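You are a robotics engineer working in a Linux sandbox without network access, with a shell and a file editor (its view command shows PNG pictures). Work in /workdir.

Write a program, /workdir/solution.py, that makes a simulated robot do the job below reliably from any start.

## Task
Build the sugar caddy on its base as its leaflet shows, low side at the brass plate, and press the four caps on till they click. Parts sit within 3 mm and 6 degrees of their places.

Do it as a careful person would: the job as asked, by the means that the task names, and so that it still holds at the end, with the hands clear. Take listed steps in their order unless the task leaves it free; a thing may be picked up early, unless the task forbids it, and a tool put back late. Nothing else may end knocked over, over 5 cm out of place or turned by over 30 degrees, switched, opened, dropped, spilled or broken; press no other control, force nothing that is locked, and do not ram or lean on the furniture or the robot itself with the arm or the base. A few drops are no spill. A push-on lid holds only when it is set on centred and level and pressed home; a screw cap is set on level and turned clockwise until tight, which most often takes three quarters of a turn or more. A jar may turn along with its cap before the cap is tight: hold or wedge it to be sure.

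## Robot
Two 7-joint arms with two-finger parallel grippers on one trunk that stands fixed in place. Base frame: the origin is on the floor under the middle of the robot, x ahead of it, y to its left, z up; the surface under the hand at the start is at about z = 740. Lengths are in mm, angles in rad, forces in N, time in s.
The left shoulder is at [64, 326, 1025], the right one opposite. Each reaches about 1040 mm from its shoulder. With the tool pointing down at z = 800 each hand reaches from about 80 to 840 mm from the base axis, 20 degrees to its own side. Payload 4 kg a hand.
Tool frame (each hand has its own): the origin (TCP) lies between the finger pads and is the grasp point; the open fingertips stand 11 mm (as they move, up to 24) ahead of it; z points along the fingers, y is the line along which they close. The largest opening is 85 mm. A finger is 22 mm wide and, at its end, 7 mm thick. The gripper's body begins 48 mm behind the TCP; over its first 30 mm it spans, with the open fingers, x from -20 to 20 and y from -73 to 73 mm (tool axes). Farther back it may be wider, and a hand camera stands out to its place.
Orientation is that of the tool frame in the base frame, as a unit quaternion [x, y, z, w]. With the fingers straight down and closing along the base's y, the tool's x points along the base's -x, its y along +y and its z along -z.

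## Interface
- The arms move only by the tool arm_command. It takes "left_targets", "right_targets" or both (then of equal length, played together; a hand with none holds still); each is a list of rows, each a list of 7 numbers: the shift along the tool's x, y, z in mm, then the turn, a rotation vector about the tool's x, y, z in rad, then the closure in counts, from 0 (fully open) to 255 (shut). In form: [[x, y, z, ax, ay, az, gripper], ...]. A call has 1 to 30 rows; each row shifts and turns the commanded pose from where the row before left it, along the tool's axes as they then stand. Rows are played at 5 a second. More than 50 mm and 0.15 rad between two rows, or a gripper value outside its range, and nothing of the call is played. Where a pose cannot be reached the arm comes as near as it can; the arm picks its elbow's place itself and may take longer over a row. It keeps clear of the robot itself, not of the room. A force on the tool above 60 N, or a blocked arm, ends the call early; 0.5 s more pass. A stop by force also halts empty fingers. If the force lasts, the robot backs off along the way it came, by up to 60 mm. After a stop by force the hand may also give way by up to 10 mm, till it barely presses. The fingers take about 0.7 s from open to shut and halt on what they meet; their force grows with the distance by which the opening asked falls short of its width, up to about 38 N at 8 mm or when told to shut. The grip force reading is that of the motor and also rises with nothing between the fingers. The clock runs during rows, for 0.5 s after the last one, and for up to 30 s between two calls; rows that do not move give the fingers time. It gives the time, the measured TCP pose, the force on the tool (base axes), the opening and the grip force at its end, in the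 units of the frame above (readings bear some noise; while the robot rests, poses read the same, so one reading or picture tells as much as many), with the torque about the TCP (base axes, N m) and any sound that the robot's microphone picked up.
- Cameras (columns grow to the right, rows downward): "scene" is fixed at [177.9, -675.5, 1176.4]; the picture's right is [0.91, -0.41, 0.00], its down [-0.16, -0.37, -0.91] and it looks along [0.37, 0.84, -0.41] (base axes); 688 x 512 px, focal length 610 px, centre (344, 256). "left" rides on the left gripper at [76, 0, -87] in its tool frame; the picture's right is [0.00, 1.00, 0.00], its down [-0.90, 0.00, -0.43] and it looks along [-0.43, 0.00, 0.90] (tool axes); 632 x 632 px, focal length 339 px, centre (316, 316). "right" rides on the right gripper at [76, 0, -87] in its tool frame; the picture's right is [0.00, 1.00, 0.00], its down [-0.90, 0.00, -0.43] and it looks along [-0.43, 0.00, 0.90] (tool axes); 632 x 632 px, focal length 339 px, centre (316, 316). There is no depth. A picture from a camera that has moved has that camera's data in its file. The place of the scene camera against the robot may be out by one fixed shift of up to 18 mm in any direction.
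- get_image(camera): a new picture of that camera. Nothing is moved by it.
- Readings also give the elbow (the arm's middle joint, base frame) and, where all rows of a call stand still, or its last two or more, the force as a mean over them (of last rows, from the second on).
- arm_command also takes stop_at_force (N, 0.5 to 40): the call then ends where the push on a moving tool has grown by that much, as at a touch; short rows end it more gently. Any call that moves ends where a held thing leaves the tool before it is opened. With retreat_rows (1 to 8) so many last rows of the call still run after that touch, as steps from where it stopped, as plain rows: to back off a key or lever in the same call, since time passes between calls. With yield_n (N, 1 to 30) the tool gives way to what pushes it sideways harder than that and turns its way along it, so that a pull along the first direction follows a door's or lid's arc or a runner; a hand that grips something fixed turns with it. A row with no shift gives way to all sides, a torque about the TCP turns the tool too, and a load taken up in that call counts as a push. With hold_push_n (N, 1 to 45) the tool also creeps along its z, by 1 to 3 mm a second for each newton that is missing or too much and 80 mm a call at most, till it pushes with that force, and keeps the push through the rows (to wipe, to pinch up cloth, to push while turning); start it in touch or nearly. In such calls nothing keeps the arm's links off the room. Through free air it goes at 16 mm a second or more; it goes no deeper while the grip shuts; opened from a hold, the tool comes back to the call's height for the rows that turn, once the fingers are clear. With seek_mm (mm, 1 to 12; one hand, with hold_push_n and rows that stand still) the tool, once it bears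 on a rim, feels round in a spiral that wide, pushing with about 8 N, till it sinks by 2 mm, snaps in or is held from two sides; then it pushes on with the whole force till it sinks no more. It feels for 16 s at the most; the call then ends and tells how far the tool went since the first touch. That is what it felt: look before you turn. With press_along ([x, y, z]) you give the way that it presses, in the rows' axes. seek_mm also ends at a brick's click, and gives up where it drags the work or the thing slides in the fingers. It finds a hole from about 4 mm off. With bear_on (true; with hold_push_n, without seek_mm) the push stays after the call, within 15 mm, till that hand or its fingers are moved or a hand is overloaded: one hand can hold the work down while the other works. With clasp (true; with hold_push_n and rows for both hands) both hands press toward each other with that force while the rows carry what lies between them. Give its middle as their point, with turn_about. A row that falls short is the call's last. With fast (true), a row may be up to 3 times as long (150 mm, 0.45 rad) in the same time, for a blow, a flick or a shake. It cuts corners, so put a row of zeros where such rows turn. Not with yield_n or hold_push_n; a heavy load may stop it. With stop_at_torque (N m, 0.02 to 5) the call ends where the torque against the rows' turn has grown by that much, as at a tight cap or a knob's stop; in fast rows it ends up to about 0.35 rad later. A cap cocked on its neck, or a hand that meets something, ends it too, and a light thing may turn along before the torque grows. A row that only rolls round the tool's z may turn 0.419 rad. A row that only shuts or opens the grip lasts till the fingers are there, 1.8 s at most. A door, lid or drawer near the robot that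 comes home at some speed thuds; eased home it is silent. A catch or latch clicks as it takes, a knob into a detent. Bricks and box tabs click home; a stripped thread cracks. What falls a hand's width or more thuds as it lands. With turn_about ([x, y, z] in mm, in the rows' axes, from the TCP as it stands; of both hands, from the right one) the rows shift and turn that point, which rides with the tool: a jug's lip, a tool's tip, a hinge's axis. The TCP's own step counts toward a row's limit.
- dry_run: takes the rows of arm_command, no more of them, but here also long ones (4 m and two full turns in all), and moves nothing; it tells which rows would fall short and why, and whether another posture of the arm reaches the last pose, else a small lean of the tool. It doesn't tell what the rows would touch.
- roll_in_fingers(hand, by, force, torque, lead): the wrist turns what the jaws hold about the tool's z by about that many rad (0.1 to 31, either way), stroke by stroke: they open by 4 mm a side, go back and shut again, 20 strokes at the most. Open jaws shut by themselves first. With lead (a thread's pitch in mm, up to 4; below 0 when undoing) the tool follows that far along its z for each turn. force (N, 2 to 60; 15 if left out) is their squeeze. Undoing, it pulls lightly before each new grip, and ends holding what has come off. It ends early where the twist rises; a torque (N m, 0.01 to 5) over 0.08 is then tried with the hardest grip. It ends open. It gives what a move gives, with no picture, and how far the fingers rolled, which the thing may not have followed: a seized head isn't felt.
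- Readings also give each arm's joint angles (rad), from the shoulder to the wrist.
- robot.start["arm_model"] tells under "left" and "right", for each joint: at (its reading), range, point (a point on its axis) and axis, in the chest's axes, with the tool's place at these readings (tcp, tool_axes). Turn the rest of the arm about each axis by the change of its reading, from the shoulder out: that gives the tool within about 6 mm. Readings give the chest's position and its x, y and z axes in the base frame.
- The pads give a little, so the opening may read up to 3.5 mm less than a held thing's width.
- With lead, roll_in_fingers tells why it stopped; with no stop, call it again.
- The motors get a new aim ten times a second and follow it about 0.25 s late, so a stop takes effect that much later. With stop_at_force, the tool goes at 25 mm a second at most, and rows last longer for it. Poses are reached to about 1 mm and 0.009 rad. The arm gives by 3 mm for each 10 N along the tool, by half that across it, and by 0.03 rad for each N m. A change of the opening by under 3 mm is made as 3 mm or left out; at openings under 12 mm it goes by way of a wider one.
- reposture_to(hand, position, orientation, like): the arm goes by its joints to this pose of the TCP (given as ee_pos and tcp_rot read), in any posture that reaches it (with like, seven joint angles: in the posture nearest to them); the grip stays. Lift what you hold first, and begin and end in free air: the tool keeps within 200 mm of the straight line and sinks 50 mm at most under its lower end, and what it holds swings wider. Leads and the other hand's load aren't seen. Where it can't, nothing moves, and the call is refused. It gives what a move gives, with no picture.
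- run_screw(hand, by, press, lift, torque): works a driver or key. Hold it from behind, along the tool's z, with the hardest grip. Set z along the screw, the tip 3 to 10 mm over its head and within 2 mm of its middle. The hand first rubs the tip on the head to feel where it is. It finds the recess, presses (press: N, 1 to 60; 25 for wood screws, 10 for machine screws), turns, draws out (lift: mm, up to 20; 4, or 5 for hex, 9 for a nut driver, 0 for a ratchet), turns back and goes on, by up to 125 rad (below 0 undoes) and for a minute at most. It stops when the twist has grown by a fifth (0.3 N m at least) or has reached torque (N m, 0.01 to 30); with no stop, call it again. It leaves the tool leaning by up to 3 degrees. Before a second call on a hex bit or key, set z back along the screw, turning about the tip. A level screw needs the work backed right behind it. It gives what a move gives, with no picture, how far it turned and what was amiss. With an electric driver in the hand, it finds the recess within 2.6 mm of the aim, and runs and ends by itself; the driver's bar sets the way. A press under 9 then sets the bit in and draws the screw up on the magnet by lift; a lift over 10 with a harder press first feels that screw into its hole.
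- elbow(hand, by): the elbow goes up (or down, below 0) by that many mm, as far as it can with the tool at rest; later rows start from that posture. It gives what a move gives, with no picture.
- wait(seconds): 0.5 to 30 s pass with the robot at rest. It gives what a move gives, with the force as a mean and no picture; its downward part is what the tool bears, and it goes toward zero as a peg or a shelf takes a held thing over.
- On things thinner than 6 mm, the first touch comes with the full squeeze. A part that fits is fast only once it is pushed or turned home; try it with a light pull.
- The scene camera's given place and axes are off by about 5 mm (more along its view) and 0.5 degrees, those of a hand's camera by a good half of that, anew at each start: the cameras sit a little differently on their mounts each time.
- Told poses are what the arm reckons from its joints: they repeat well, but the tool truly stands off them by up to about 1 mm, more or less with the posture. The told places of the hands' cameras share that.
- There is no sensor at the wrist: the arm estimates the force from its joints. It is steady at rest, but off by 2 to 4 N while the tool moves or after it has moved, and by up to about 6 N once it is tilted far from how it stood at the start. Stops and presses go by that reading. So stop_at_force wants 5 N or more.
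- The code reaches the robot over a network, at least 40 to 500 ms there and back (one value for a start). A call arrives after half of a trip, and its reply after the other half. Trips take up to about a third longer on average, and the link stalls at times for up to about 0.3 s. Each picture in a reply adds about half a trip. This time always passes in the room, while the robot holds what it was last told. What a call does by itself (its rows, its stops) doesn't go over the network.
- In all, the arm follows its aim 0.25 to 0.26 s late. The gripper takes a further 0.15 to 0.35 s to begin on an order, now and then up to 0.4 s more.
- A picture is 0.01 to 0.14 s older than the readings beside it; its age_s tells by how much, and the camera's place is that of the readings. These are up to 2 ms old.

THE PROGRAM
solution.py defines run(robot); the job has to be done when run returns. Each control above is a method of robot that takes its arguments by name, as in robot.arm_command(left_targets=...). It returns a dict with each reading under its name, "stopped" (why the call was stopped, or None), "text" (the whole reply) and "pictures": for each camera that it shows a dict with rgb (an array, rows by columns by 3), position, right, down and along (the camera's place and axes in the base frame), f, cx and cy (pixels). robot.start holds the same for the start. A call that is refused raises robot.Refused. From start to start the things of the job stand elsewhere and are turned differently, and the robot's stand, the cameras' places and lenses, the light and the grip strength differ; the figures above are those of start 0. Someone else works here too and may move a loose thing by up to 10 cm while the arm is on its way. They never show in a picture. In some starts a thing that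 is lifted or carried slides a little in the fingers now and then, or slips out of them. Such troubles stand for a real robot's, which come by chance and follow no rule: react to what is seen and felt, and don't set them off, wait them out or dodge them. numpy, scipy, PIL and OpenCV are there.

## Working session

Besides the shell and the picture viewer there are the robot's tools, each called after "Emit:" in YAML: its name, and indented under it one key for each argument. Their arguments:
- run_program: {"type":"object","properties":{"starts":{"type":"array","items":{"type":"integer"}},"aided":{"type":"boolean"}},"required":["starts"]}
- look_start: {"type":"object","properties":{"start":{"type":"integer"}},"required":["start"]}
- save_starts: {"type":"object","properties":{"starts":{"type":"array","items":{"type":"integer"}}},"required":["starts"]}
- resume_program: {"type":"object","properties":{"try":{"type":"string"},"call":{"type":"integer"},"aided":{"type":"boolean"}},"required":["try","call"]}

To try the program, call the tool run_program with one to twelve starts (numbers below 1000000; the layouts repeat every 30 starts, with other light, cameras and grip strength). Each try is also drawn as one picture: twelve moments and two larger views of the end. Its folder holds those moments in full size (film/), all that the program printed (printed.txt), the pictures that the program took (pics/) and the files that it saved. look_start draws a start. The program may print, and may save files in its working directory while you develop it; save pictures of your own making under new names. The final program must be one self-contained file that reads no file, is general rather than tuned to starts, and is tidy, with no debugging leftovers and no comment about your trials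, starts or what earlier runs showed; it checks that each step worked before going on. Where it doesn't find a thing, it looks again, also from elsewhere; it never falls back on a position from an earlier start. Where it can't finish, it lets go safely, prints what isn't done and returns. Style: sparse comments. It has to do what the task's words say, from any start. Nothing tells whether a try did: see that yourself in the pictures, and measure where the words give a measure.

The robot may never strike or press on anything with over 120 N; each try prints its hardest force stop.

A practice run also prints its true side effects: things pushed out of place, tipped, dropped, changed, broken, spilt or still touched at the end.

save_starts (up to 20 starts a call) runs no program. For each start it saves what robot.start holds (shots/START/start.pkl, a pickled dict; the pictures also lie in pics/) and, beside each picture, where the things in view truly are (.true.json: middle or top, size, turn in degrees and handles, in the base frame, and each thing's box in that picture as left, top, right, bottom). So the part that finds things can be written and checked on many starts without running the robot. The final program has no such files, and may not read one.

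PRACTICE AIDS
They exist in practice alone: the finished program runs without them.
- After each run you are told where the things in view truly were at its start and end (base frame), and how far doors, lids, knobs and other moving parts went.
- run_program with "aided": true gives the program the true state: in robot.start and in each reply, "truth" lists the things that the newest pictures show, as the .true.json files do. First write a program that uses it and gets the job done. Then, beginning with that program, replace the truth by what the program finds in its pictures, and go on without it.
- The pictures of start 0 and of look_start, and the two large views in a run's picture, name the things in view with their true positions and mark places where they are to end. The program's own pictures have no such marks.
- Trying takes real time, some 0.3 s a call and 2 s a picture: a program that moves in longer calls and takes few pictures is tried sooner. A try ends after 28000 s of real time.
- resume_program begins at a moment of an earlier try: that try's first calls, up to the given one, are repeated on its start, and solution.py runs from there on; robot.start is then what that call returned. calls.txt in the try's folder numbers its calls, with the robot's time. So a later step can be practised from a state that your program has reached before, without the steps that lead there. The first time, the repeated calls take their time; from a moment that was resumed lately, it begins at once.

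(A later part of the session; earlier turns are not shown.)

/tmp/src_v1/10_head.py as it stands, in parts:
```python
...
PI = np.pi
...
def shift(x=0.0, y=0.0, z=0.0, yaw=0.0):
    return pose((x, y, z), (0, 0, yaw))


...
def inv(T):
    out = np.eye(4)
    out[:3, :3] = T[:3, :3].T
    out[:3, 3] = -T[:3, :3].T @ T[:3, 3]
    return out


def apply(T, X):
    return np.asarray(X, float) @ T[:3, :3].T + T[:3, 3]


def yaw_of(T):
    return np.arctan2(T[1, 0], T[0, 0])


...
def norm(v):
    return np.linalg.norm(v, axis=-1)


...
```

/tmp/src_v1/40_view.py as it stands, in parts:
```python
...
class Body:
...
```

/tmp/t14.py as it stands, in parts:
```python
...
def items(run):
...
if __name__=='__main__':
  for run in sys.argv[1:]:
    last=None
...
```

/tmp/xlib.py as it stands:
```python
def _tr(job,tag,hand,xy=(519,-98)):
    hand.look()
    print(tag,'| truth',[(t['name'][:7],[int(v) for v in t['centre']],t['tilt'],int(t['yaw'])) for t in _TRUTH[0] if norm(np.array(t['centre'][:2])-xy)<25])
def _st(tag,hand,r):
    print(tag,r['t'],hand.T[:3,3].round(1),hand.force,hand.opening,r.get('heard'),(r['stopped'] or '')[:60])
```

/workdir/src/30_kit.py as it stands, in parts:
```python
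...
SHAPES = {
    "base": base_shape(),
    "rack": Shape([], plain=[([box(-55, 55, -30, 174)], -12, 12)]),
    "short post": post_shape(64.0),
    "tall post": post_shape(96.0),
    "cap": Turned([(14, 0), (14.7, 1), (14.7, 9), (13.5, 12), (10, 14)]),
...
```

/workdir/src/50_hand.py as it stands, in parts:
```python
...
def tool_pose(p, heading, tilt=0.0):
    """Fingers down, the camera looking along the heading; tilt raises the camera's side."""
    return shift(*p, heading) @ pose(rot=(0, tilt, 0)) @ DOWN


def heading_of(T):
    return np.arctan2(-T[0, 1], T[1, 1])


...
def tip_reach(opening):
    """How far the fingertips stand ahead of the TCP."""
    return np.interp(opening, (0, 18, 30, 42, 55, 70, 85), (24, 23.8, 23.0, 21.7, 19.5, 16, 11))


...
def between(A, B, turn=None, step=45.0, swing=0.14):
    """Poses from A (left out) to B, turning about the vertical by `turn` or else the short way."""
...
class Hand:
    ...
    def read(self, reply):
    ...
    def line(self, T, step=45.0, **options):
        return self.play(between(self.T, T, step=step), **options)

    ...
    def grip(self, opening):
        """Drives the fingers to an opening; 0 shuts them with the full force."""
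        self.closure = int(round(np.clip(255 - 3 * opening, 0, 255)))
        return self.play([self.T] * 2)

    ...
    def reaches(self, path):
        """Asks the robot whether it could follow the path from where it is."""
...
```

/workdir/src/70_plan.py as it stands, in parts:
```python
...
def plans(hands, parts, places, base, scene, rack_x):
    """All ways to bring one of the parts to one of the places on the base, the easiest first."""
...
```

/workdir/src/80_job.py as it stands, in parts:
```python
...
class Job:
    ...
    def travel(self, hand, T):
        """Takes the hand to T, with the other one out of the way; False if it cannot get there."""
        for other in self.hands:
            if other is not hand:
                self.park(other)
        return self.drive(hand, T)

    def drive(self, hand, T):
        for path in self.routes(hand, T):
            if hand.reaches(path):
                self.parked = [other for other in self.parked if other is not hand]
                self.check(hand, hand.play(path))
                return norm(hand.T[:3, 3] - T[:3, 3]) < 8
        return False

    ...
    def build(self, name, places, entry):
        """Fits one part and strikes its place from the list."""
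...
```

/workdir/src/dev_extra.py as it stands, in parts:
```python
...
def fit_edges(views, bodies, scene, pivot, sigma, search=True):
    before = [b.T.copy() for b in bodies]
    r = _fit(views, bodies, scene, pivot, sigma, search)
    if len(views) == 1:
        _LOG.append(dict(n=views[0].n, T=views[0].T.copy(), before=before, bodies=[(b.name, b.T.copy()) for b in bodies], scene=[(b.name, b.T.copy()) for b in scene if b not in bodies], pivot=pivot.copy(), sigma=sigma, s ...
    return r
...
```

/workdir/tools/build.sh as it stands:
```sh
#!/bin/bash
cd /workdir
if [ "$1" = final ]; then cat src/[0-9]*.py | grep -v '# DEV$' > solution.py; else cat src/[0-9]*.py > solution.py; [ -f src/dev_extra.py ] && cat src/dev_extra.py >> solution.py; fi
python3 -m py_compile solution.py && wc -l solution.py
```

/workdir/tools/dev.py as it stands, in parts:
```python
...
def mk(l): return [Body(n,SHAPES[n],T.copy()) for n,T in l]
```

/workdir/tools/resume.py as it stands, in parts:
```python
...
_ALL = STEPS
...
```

```bash
cd /workdir; cat > /tmp/t16.py <<'EOF'
exec(open('/tmp/t14.py').read().split("if __name__")[0])
for run in sys.argv[1:]:
    last=None; row=''
    for n,name,view,l,t in items(run):
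        s=SHAPES[name]
        if t['tilt']>5: continue
        R=shift(yaw=heading_of(view.tool))[:3,:3]
        piv=shift(*view.tool[:3,3],heading_of(view.tool))
        b=Body(name,s,l['before'][0].copy())
        if last is None or name!=last[0] or (n-last[1]>2 and not 114<n<132):
            print(row); row='%d %-14s'%(n,name)
            f=fit_edges([view],[b],mk(l['scene']),piv,(1.0,0.5,0.4,0.003,0.006,0.005)); anchor=inv(view.tool)@b.T
        else:
            b.T=view.tool@anchor
            f=fit_edges([view],[b],mk(l['scene']),piv,(float(SX),0.3,4,0.002,0.003,0.002))
        e=(t['centre']-apply(b.T,(s.low+s.high)/2))@R
        row+=' [%.1f %.1f m%.1f %.2f]'%(e[0],e[2],f.move[2],f.support); last=(name,n)
    print(row)
EOF
sed -i 's/^for run in sys.argv\[1:\]/SX=sys.argv[1]\nfor run in sys.argv[2:]/' /tmp/t16.py; python3 /tmp/t16.py 0.1 015_start5 015_start10
```

```text
15 short post     [-0.2 -3.7 m-0.3 0.71] [0.2 -0.4 m-3.2 0.65] [0.1 0.6 m-4.0 0.83] [-0.5 0.9 m-4.1 0.85] [-0.4 0.1 m-4.1 0.80] [0.2 0.4 m-4.1 0.79]
24 short post     [-0.8 1.1 m-0.1 0.96] [-0.4 0.1 m0.1 0.98] [-0.2 -0.0 m0.1 0.97] [-0.3 0.3 m0.1 0.97] [-0.7 0.2 m0.1 0.97]
32 tall post      [-0.8 0.1 m-0.3 0.95] [-0.9 -0.8 m0.6 0.94] [-0.4 -0.3 m0.6 0.93] [-0.7 -0.1 m0.6 0.93] [-0.3 -0.7 m0.6 0.93]
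47 tall post      [-1.2 0.1 m-0.7 0.95] [-0.5 0.5 m0.2 0.95] [-0.8 -0.2 m0.2 0.92] [-0.7 0.7 m0.2 0.94] [-0.9 0.7 m0.2 0.93] [-0.5 0.3 m0.2 0.94]
56 front board    [-1.1 1.4 m-0.2 0.82] [-0.6 -1.1 m3.0 0.90] [-0.9 1.4 m-0.1 0.88] [-1.2 1.8 m-0.1 0.88] [-1.2 1.5 m-0.0 0.88]
64 back board     [-1.3 0.9 m0.0 0.79] [-1.0 -0.6 m1.8 0.80] [-0.6 0.2 m0.8 0.78] [-0.6 0.3 m0.9 0.78] [-0.9 0.3 m0.9 0.79]
72 end board      [0.7 0.4 m-0.1 0.78] [0.7 0.3 m-0.6 0.83] [0.5 2.1 m-2.0 0.90] [0.5 2.3 m-2.0 0.90] [0.7 2.1 m-2.0 0.90]
80 end board      [-0.3 0.3 m0.1 0.79] [0.2 0.1 m0.1 0.87] [-0.3 -0.5 m0.1 0.87] [0.2 -0.2 m0.1 0.86] [-0.4 -0.6 m0.1 0.87]
88 long divider   [-0.6 -1.5 m0.1 0.95] [-0.2 -1.6 m0.4 0.95] [-0.4 -2.6 m0.8 0.93] [0.0 -2.3 m1.0 0.93]
95 long divider   [0.4 1.2 m0.1 0.92] [0.6 -2.5 m3.9 0.92] [0.5 -2.8 m3.6 0.93] [0.1 -2.0 m3.6 0.93] [-0.6 -2.9 m3.7 0.92]
103 sloped divider [0.1 -0.2 m-0.0 0.91] [0.0 -0.5 m-0.1 0.95] [0.0 0.4 m-0.1 0.91] [-0.1 -0.5 m-0.1 0.91] [0.0 0.4 m-2.4 0.93] [-0.4 -0.1 m-2.4 0.93] [-0.8 -0.2 m-2.4 0.93] [-1.0 0.1 m-2.4 0.92] [0.0 -0.3 m-2.4 0.93] [-1.6 -3.6 m-4.8 0.89] [-1.7 -4.4 m-7.1 0.84] [-2.0 -4.5 m-7.1 0.86] [-1.5 -4.0 m-8.5 0.88] [-1.6 -4.1 m-8.1 0.86] [-1.6 -2.4 m-9.9 0.90] [-2.3 -5.0 m-7.0 0.89] [-2.2 -5.2 m-6.9 0.86]
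140 sloped divider [0.2 0.6 m-0.1 0.92] [-0.4 0.3 m-0.2 0.90] [0.1 0.3 m-0.2 0.93] [-0.2 -0.4 m-0.2 0.93] [-0.2 -0.1 m-0.2 0.94]
148 sloped divider [-0.0 -0.3 m0.1 0.92] [-0.0 0.4 m-1.3 0.90] [-0.4 0.6 m-1.0 0.93]
154 cap            [0.4 0.7 m-0.1 0.95] [0.0 1.2 m-0.3 0.96] [0.6 0.9 m-0.2 0.94] [-0.3 0.2 m-0.2 0.94]
161 cap            [0.5 0.5 m-0.2 0.98] [0.0 0.8 m0.0 0.98] [1.0 0.5 m-0.0 0.95] [0.7 0.3 m-0.0 0.97] [0.1 0.3 m-0.0 0.97]
177 cap            [0.2 0.2 m-0.2 0.97] [-0.4 0.7 m-0.1 0.96] [-0.2 0.6 m-0.2 0.97] [-0.1 0.8 m-0.2 0.97]

15 short post     [-1.4 0.4 m-0.2 0.93] [-1.4 1.1 m-0.8 0.92] [-1.6 1.2 m-0.7 0.91] [-1.0 1.0 m-0.7 0.94] [-1.4 1.1 m-0.7 0.94] [-1.2 0.7 m-0.7 0.93] [-1.1 1.1 m-0.7 0.89]
25 short post     [-1.1 0.3 m-0.4 0.99] [-1.0 -0.3 m-0.1 0.98] [-0.8 0.7 m-0.1 0.91] [-1.1 0.4 m-0.1 0.94] [-1.6 -0.1 m-0.1 0.93] [-1.2 0.3 m-0.1 0.96] [-1.3 0.6 m-0.1 0.97] [-0.8 0.5 m-0.1 0.95]
36 tall post      [0.2 -0.0 m-0.1 0.90] [0.9 0.1 m0.0 0.86] [0.7 -0.5 m0.1 0.87] [0.3 0.1 m0.0 0.86] [0.8 -0.1 m0.2 0.84] [0.2 -0.4 m0.2 0.90] [1.0 -0.9 m0.1 0.87] [0.1 -0.3 m0.1 0.87]
49 tall post      [-0.5 0.5 m-0.6 0.97] [-0.2 0.9 m-0.2 0.93] [-0.3 0.6 m-0.2 0.88] [-0.3 1.1 m-0.2 0.87] [0.2 1.1 m-0.2 0.95] [-0.3 0.4 m-0.2 0.96] [0.5 0.8 m-0.2 0.97] [-0.1 0.7 m-0.2 0.95] [-0.6 0.5 m-0.2 0.94]
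62 front board    [-0.1 -0.7 m-0.1 0.77] [0.2 -0.6 m0.1 0.86] [0.3 -0.8 m0.1 0.89] [-0.4 -0.7 m0.1 0.90] [0.6 -0.7 m0.1 0.90]
70 back board     [-0.2 -0.2 m-0.1 0.78] [0.4 -0.3 m0.1 0.89] [0.2 -0.4 m0.1 0.87] [-0.1 -0.6 m0.1 0.90] [0.4 -0.9 m0.1 0.89] [-0.0 -0.6 m0.1 0.89] [0.1 -0.6 m0.0 0.87]
80 end board      [-0.2 -0.5 m-0.2 0.79] [0.2 -0.7 m-0.1 0.91] [-0.6 -0.2 m-0.1 0.92] [0.2 0.1 m-0.1 0.92] [0.2 -0.6 m-0.1 0.91]
88 end board      [-0.2 -1.3 m0.1 0.84] [0.4 -1.5 m0.0 0.89] [0.3 -1.1 m0.1 0.88] [-0.3 -0.9 m0.1 0.91] [-0.3 -0.7 m0.0 0.88]
96 long divider   [0.1 -0.8 m0.1 0.94] [-0.2 -0.6 m0.3 0.92] [0.0 -1.3 m0.3 0.91] [0.4 -1.2 m0.1 0.92]
103 long divider   [0.4 -0.6 m0.1 0.92] [-0.4 -0.6 m-0.0 0.93] [0.0 -0.4 m0.0 0.93]
109 sloped divider [-0.5 -0.3 m-0.3 0.91] [0.2 1.2 m-1.8 0.94] [-0.4 0.9 m-1.6 0.94] [0.2 0.5 m-1.7 0.94] [-0.7 1.4 m-1.6 0.94] [0.3 1.4 m-1.6 0.94] [0.1 0.8 m-1.6 0.94] [-0.4 1.0 m-1.6 0.94] [-1.1 0.4 m-0.8 0.93] [-0.9 0.5 m-1.1 0.93] [-0.8 0.2 m-0.7 0.92]
134 cap            [0.7 0.4 m-0.2 0.97] [1.1 -0.0 m0.1 0.89] [1.1 1.2 m-0.2 0.95]
140 cap            [-0.0 0.9 m-0.2 0.98] [-0.0 0.9 m-0.1 0.98] [0.4 0.8 m-0.1 0.87] [0.7 0.3 m-0.1 0.97] [0.2 0.8 m-0.1 0.97] [0.1 0.7 m-0.1 0.94] [-0.4 0.4 m-0.1 0.87] [0.1 0.8 m-0.1 0.94]
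151 cap            [-0.2 0.8 m-0.1 0.98] [0.2 0.3 m-0.0 0.97] [-0.5 0.6 m-0.1 0.98] [0.2 1.1 m-0.1 0.98]
```

```bash
cd /workdir; cat /tmp/xlib.py > /tmp/x6.py; cat >> /tmp/x6.py <<'EOF'
def tip_on(p, heading, tilt):
    return tool_pose(p, heading, tilt) @ shift(x=np.clip(70 * tilt, -11, 11), z=-tip_reach(0))
def _hook(job):
    caps=[b for b in job.loose if b.name=='cap']; P=_ALL[-1][1]
    cap=min(caps,key=lambda b:norm(b.T[:2,3]-(240,-307)))
    job.choose=lambda name,places: job.plans([cap],places,job.base.T)[0]
    job.build('cap',[[p for p in P if p[0,3]<0 and p[1,3]<0][0]],8)
    B,A=job.hands; c=apply(cap.T,(0,0,32)); yaw=yaw_of(job.base.T)
    A.grip(44); assert job.travel(A,tool_pose(c+(0,0,50),yaw)); A.line(tool_pose(c+(0,0,-4),yaw),step=6); _st('grip',A,A.grip(0))
    TB=tip_on(apply(job.base.T,(-118+45,-78,46)),yaw+PI,-0.45)
    print('low corner',sorted(apply(TB,[(11,0,24),(-11,0,24)]).tolist(),key=lambda p:p[2]), apply(job.base.T,(-118+45,-78,46)))
    B.grip(0); assert job.drive(B,shift(0,200,100)@TB); assert job.drive(B,shift(0,40,50)@TB)
    assert B.reaches(between(B.T,TB)); _st('B',B,B.line(shift(z=8)@TB,step=8)); print(TB[:3,3])
    _st('B touch',B,B.line(shift(z=-4)@TB,step=2.5,stop_at_force=6))
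    for i in range(12):
        r=B.line(shift(z=-4)@B.T)
        if B.force[2]>38: break
    _st('B',B,r); assert B.force[2]>30
    _tr(job,'held',A)
    for i in range(16):
        r=A.line(shift(z=2.5)@A.T); _st('pull '+str(r['left_force']),A,r)
        if i%3==2 or r.get('heard'): _tr(job,'   ',A)
        if r['stopped'] or r.get('heard'): break
    raise SystemExit
EOF
python3 tools/resume.py 015_start5 151 /tmp/x6.py
```

```text
1433 solution.py
```

Emit:
resume_program:
  try: "015_start5"
  call: 586
  aided: true

```text
start 5: the program ran to its end; ended at 1010 s after 71 calls; force stops 0; side effects: caddy cap3 is still touched; caddy front is still touched; picture: runs/022_start5/film.png
truly, at the start (base frame, mm): caddy base middle [453.0, 27.0, 750.0], turned 84.0 degrees; short post middle [254.0, 305.0, 776.0], turned 4.0 degrees; short post middle [268.0, -86.0, 776.0], turned 79.0 degrees; tall post middle [301.0, 453.0, 792.0], turned -101.0 degrees; tall post middle [239.0, 68.0, 792.0], turned -121.0 degrees; low front board middle [405.0, 412.0, 775.0], turned 0.0 degrees; tall back board middle [405.0, 316.0, 791.0], turned 0.0 degrees; long divider middle [405.0, 364.0, 777.0], turned 0.0 degrees; long divider middle [405.0, 268.0, 777.0], turned 0.0 degrees; sloped end board middle [460.0, -168.0, 790.0], turned 0.0 degrees; sloped end board middle [460.0, -264.0, 790.0], turned 0.0 degrees; sloped divider middle [460.0, -216.0, 791.0], turned 0.0 degrees; sloped divider middle [460.0, -312.0, 791.0], turned 0.0 degrees; brass post cap middle [234.0, -169.0, 747.0], turned -118.0 degrees; brass post cap middle [241.0, -252.0, 747.0], turned 168.0 degrees; brass post cap middle [320.0, -161.0, 747.0], turned -132.0 degrees
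truly, at the end (base frame, mm): caddy base middle [453.0, 26.0, 750.0], turned 84.0 degrees; short post middle [543.0, 136.0, 784.0], turned 174.0 degrees; short post middle [519.0, -101.0, 785.0], turned 84.0 degrees; tall post middle [363.0, -86.0, 801.0], turned -6.0 degrees; tall post middle [387.0, 152.0, 800.0], turned -96.0 degrees; low front board middle [531.0, 19.0, 784.0], turned 84.0 degrees; tall back board middle [375.0, 34.0, 800.0], turned -96.0 degrees; long divider middle [478.0, 24.0, 785.0], turned 84.0 degrees; long divider middle [426.0, 29.0, 785.0], turned -96.0 degrees; sloped end board middle [464.0, 144.0, 798.0], turned 174.0 degrees; sloped end board middle [440.0, -94.0, 798.0], turned 174.0 degrees; sloped divider middle [448.0, -12.0, 800.0], turned 175.0 degrees; sloped divider middle [456.0, 65.0, 799.0], turned 174.0 degrees; brass post cap middle [234.0, -169.0, 747.0], turned -118.0 degrees; brass post cap middle [241.0, -252.0, 747.0], turned 168.0 degrees; brass post cap middle [320.0, -161.0, 747.0], turned -132.0 degrees
grip 988.2 [518.9 -97.9 841.9] [-0.7 -1.   4.6] 28.4 None 
low corner [[522.0946351740976, -53.61741066145831, 807.7827724843788], [520.2066999591107, -73.33707883679821, 817.3520142348258]] [522.09463517 -53.61741066 807.78277248]
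B 998.8 [527.1 -48.6 857.6] [-1.3 14.  23.1] 0.0 None 
[522.14555121 -53.08558773 834.17812382]
B touch 1000.1 [527.5 -49.5 857.9] [-0.1  2.3  2.2] 0.0 None stopped in row 3 (left hand): the force on the tool changed 
B 1006.8 [530.1 -50.1 855.3] [-4.3  9.8 42.6] 0.0 None 
held | truth [('short p', [519, -101, 785], 5, 84)]
pull [-4.8, 10.3, 42.7] 1008.2 [ 518.4 -118.6  830.1] [3.2 1.9 1.7] 30.8 None 
pull [-3.4, 7.6, 39.6] 1009.2 [ 520.  -120.4  829. ] [ 7.5  1.  -4. ] 30.8 pop 
    | truth [('short p', [519, -101, 785], 5, 84)]
```

View /workdir/runs/022_start5/film.png

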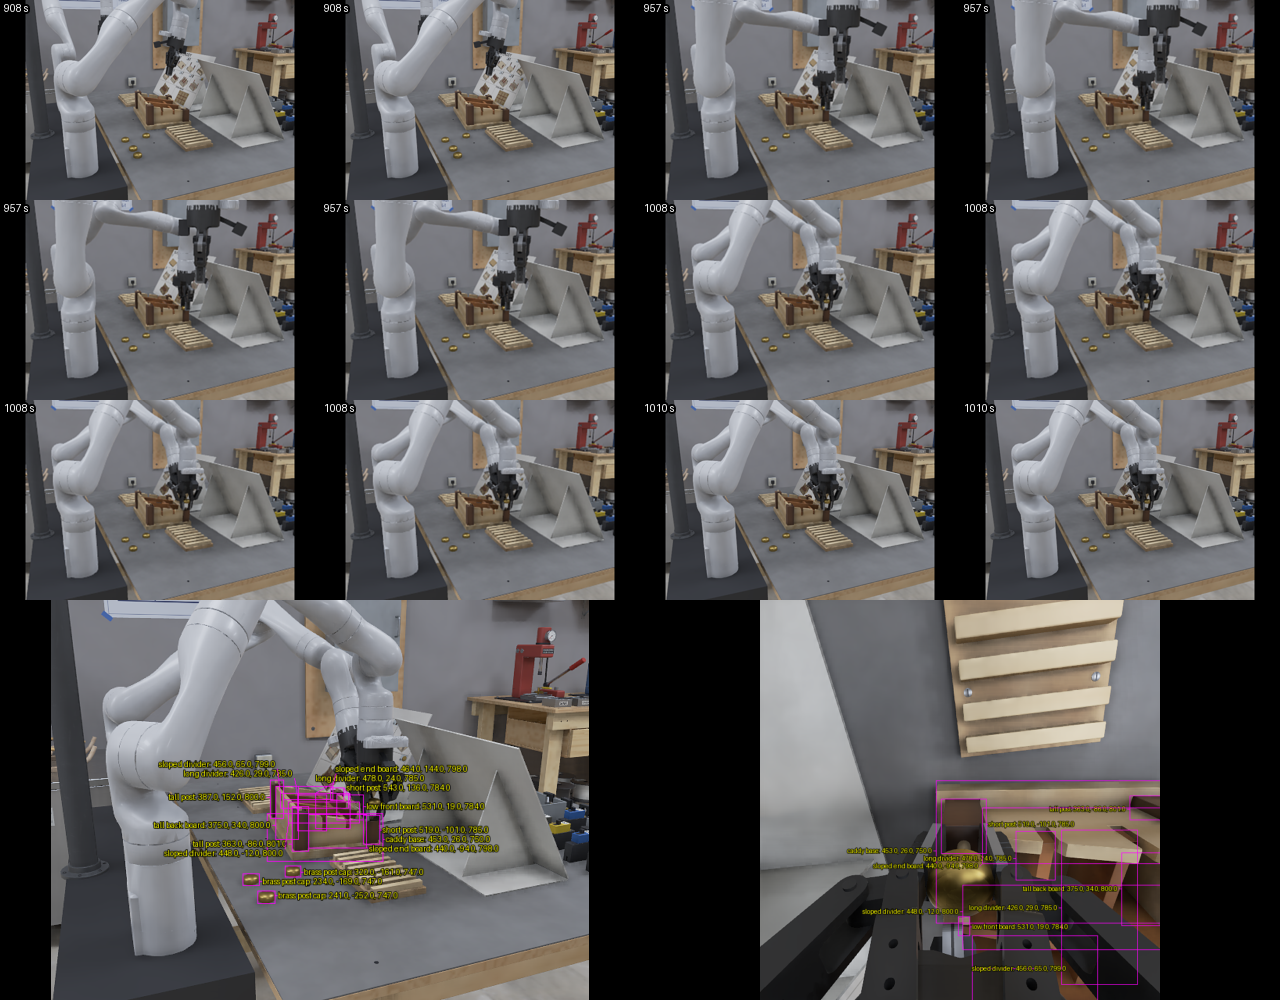

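```bash
cd /workdir; ls runs/022_start5/film runs/021_start5/film; python3 -c "
import cv2,glob,numpy as np
a=sorted(glob.glob('runs/022_start5/film/*')); b=sorted(glob.glob('runs/021_start5/film/*'))
A=cv2.imread(a[8]); B=cv2.imread(b[8]); print(A.shape,a[8],b[8])
cv2.imwrite('view/a.png',np.hstack([cv2.resize(x[0:380,200:560],None,fx=1.8,fy=1.8,interpolation=cv2.INTER_CUBIC) for x in (A,B)]))"
```

```text
runs/021_start5/film:
00_908s.png
01_908s.png
02_957s.png
03_957s.png
04_957s.png
05_957s.png
06_1008s.png
07_1008s.png
08_1008s.png
09_1008s.png
10_1010s.png
11_1010s.png

runs/022_start5/film:
00_908s.png
01_908s.png
02_957s.png
03_957s.png
04_957s.png
05_957s.png
06_1008s.png
07_1008s.png
08_1008s.png
09_1008s.png
10_1010s.png
11_1010s.png
(400, 640, 3) runs/022_start5/film/08_1008s.png runs/021_start5/film/08_1008s.png
```

View /workdir/view/a.png

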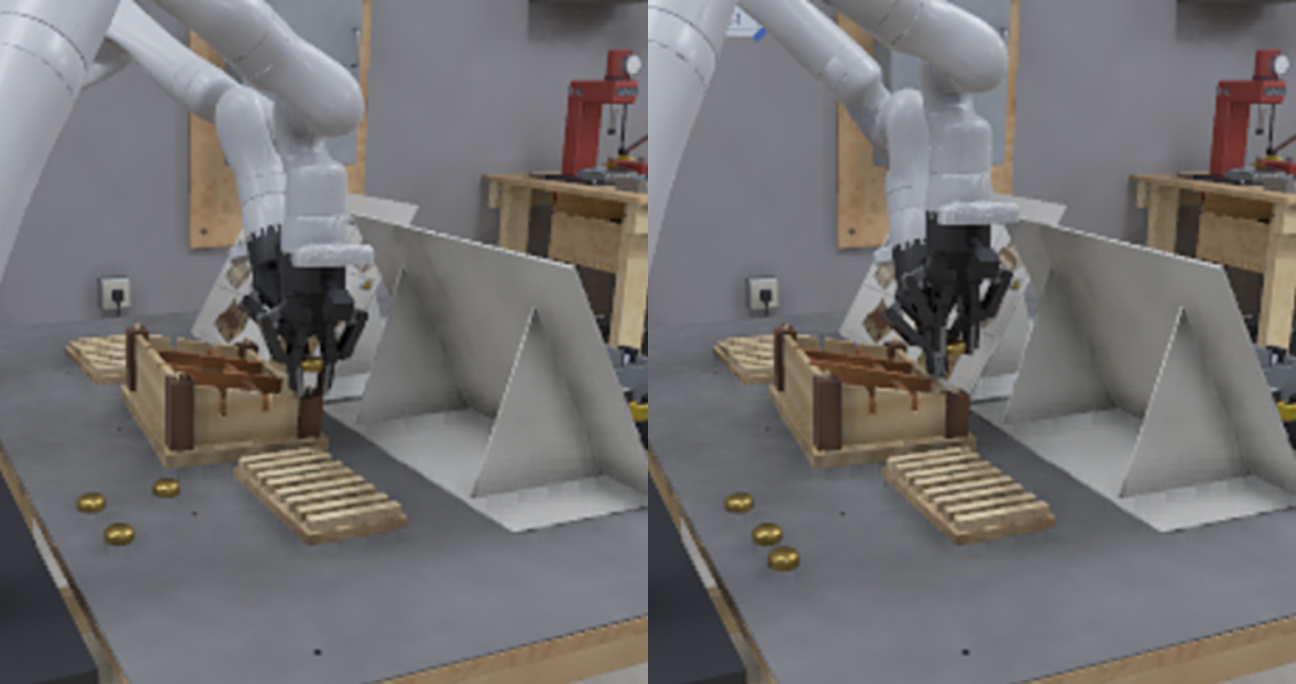

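```bash
cd /workdir; python3 -c "
import cv2,glob,numpy as np
a=sorted(glob.glob('runs/022_start5/film/*'))
A=cv2.imread(a[3]); B=cv2.imread('start0/pics/000_scene.png'); print(B.shape)
cv2.imwrite('view/a.png',np.hstack([cv2.resize(A[0:260,300:520],None,fx=3,fy=3,interpolation=cv2.INTER_CUBIC),cv2.resize(B[0:260,260:480],None,fx=3,fy=3,interpolation=cv2.INTER_CUBIC)]))"; tail -22 runs/022_start5/log.txt | cut -c1-220
```

```text
(512, 688, 3)
p4 c22 align [-0.69 0.29 -0.59 | 0.0 4.3 -5.5]
p5 c24 caddy 0.79 640 [-0.19 -0.07 0.28 | 0.2 -0.2 0.2]
p5 c24 load 0.93 38 [0.01 -0.04 -0.03 | 0.1 0.1 0.0] [-0.32 0.07 0.25 | -0.0 1.4 -0.0]
p5 c24 align [1.00 -0.17 -0.10 | -0.1 4.2 -5.5]
p6 c26 caddy 0.82 629 [0.01 -0.10 -0.29 | -0.2 -0.4 -0.5]
p6 c26 load 0.96 38 [0.02 -0.03 -0.03 | 0.0 0.1 -0.0] [-0.30 0.04 0.22 | -0.0 1.5 -0.0]
p6 c26 align [-1.31 -0.08 -0.84 | 0.9 4.2 -6.0]
p7 c28 caddy 0.81 654 [0.06 0.02 0.19 | 0.2 -0.2 -0.5]
p7 c28 load 0.95 38 [0.02 -0.01 -0.03 | 0.0 0.1 -0.0] [-0.28 0.03 0.20 | 0.0 1.6 -0.0]
p7 c28 align [0.70 -0.28 -1.12 | 1.1 4.4 -6.4]
p8 c30 caddy 0.80 640 [0.19 -0.10 0.08 | 0.3 -0.4 0.0]
p8 c30 load 0.98 38 [0.01 0.04 -0.02 | -0.0 0.1 -0.0] [-0.27 0.07 0.18 | -0.0 1.7 -0.0]
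p8 c30 align [0.42 0.13 -0.72 | 1.4 4.8 -6.6]
p8 c31 down 0.02 [0.20 1.00 2.80] None
p8 c36 EVENT 963.80 None stopped in row 5 (left hand): the force on the tool changed by as much as was asked; the commanded pose now li 0.00 18.00
p8 c40 EVENT 967.70 snap None 0.00 18.00
p8 c40 pressed True [-1.80 2.30 17.80] [1.53 -0.16 0.70]
p9 c45 caddy 0.87 2898 [0.11 0.14 0.99 | -6.5 3.9 0.6]
p9 c45 placed 0.46 60 [-0.27 2.54 0.28 | -1.3 -0.3 -0.1]
p9 c60 EVENT 1000.10 None stopped in row 3 (left hand): the force on the tool changed by as much as was asked (hand on the other arm); t 0.00 29.60
p10 c70 EVENT 1009.20 pop None 0.00 30.80
p11 c71 cpu 2.05
```

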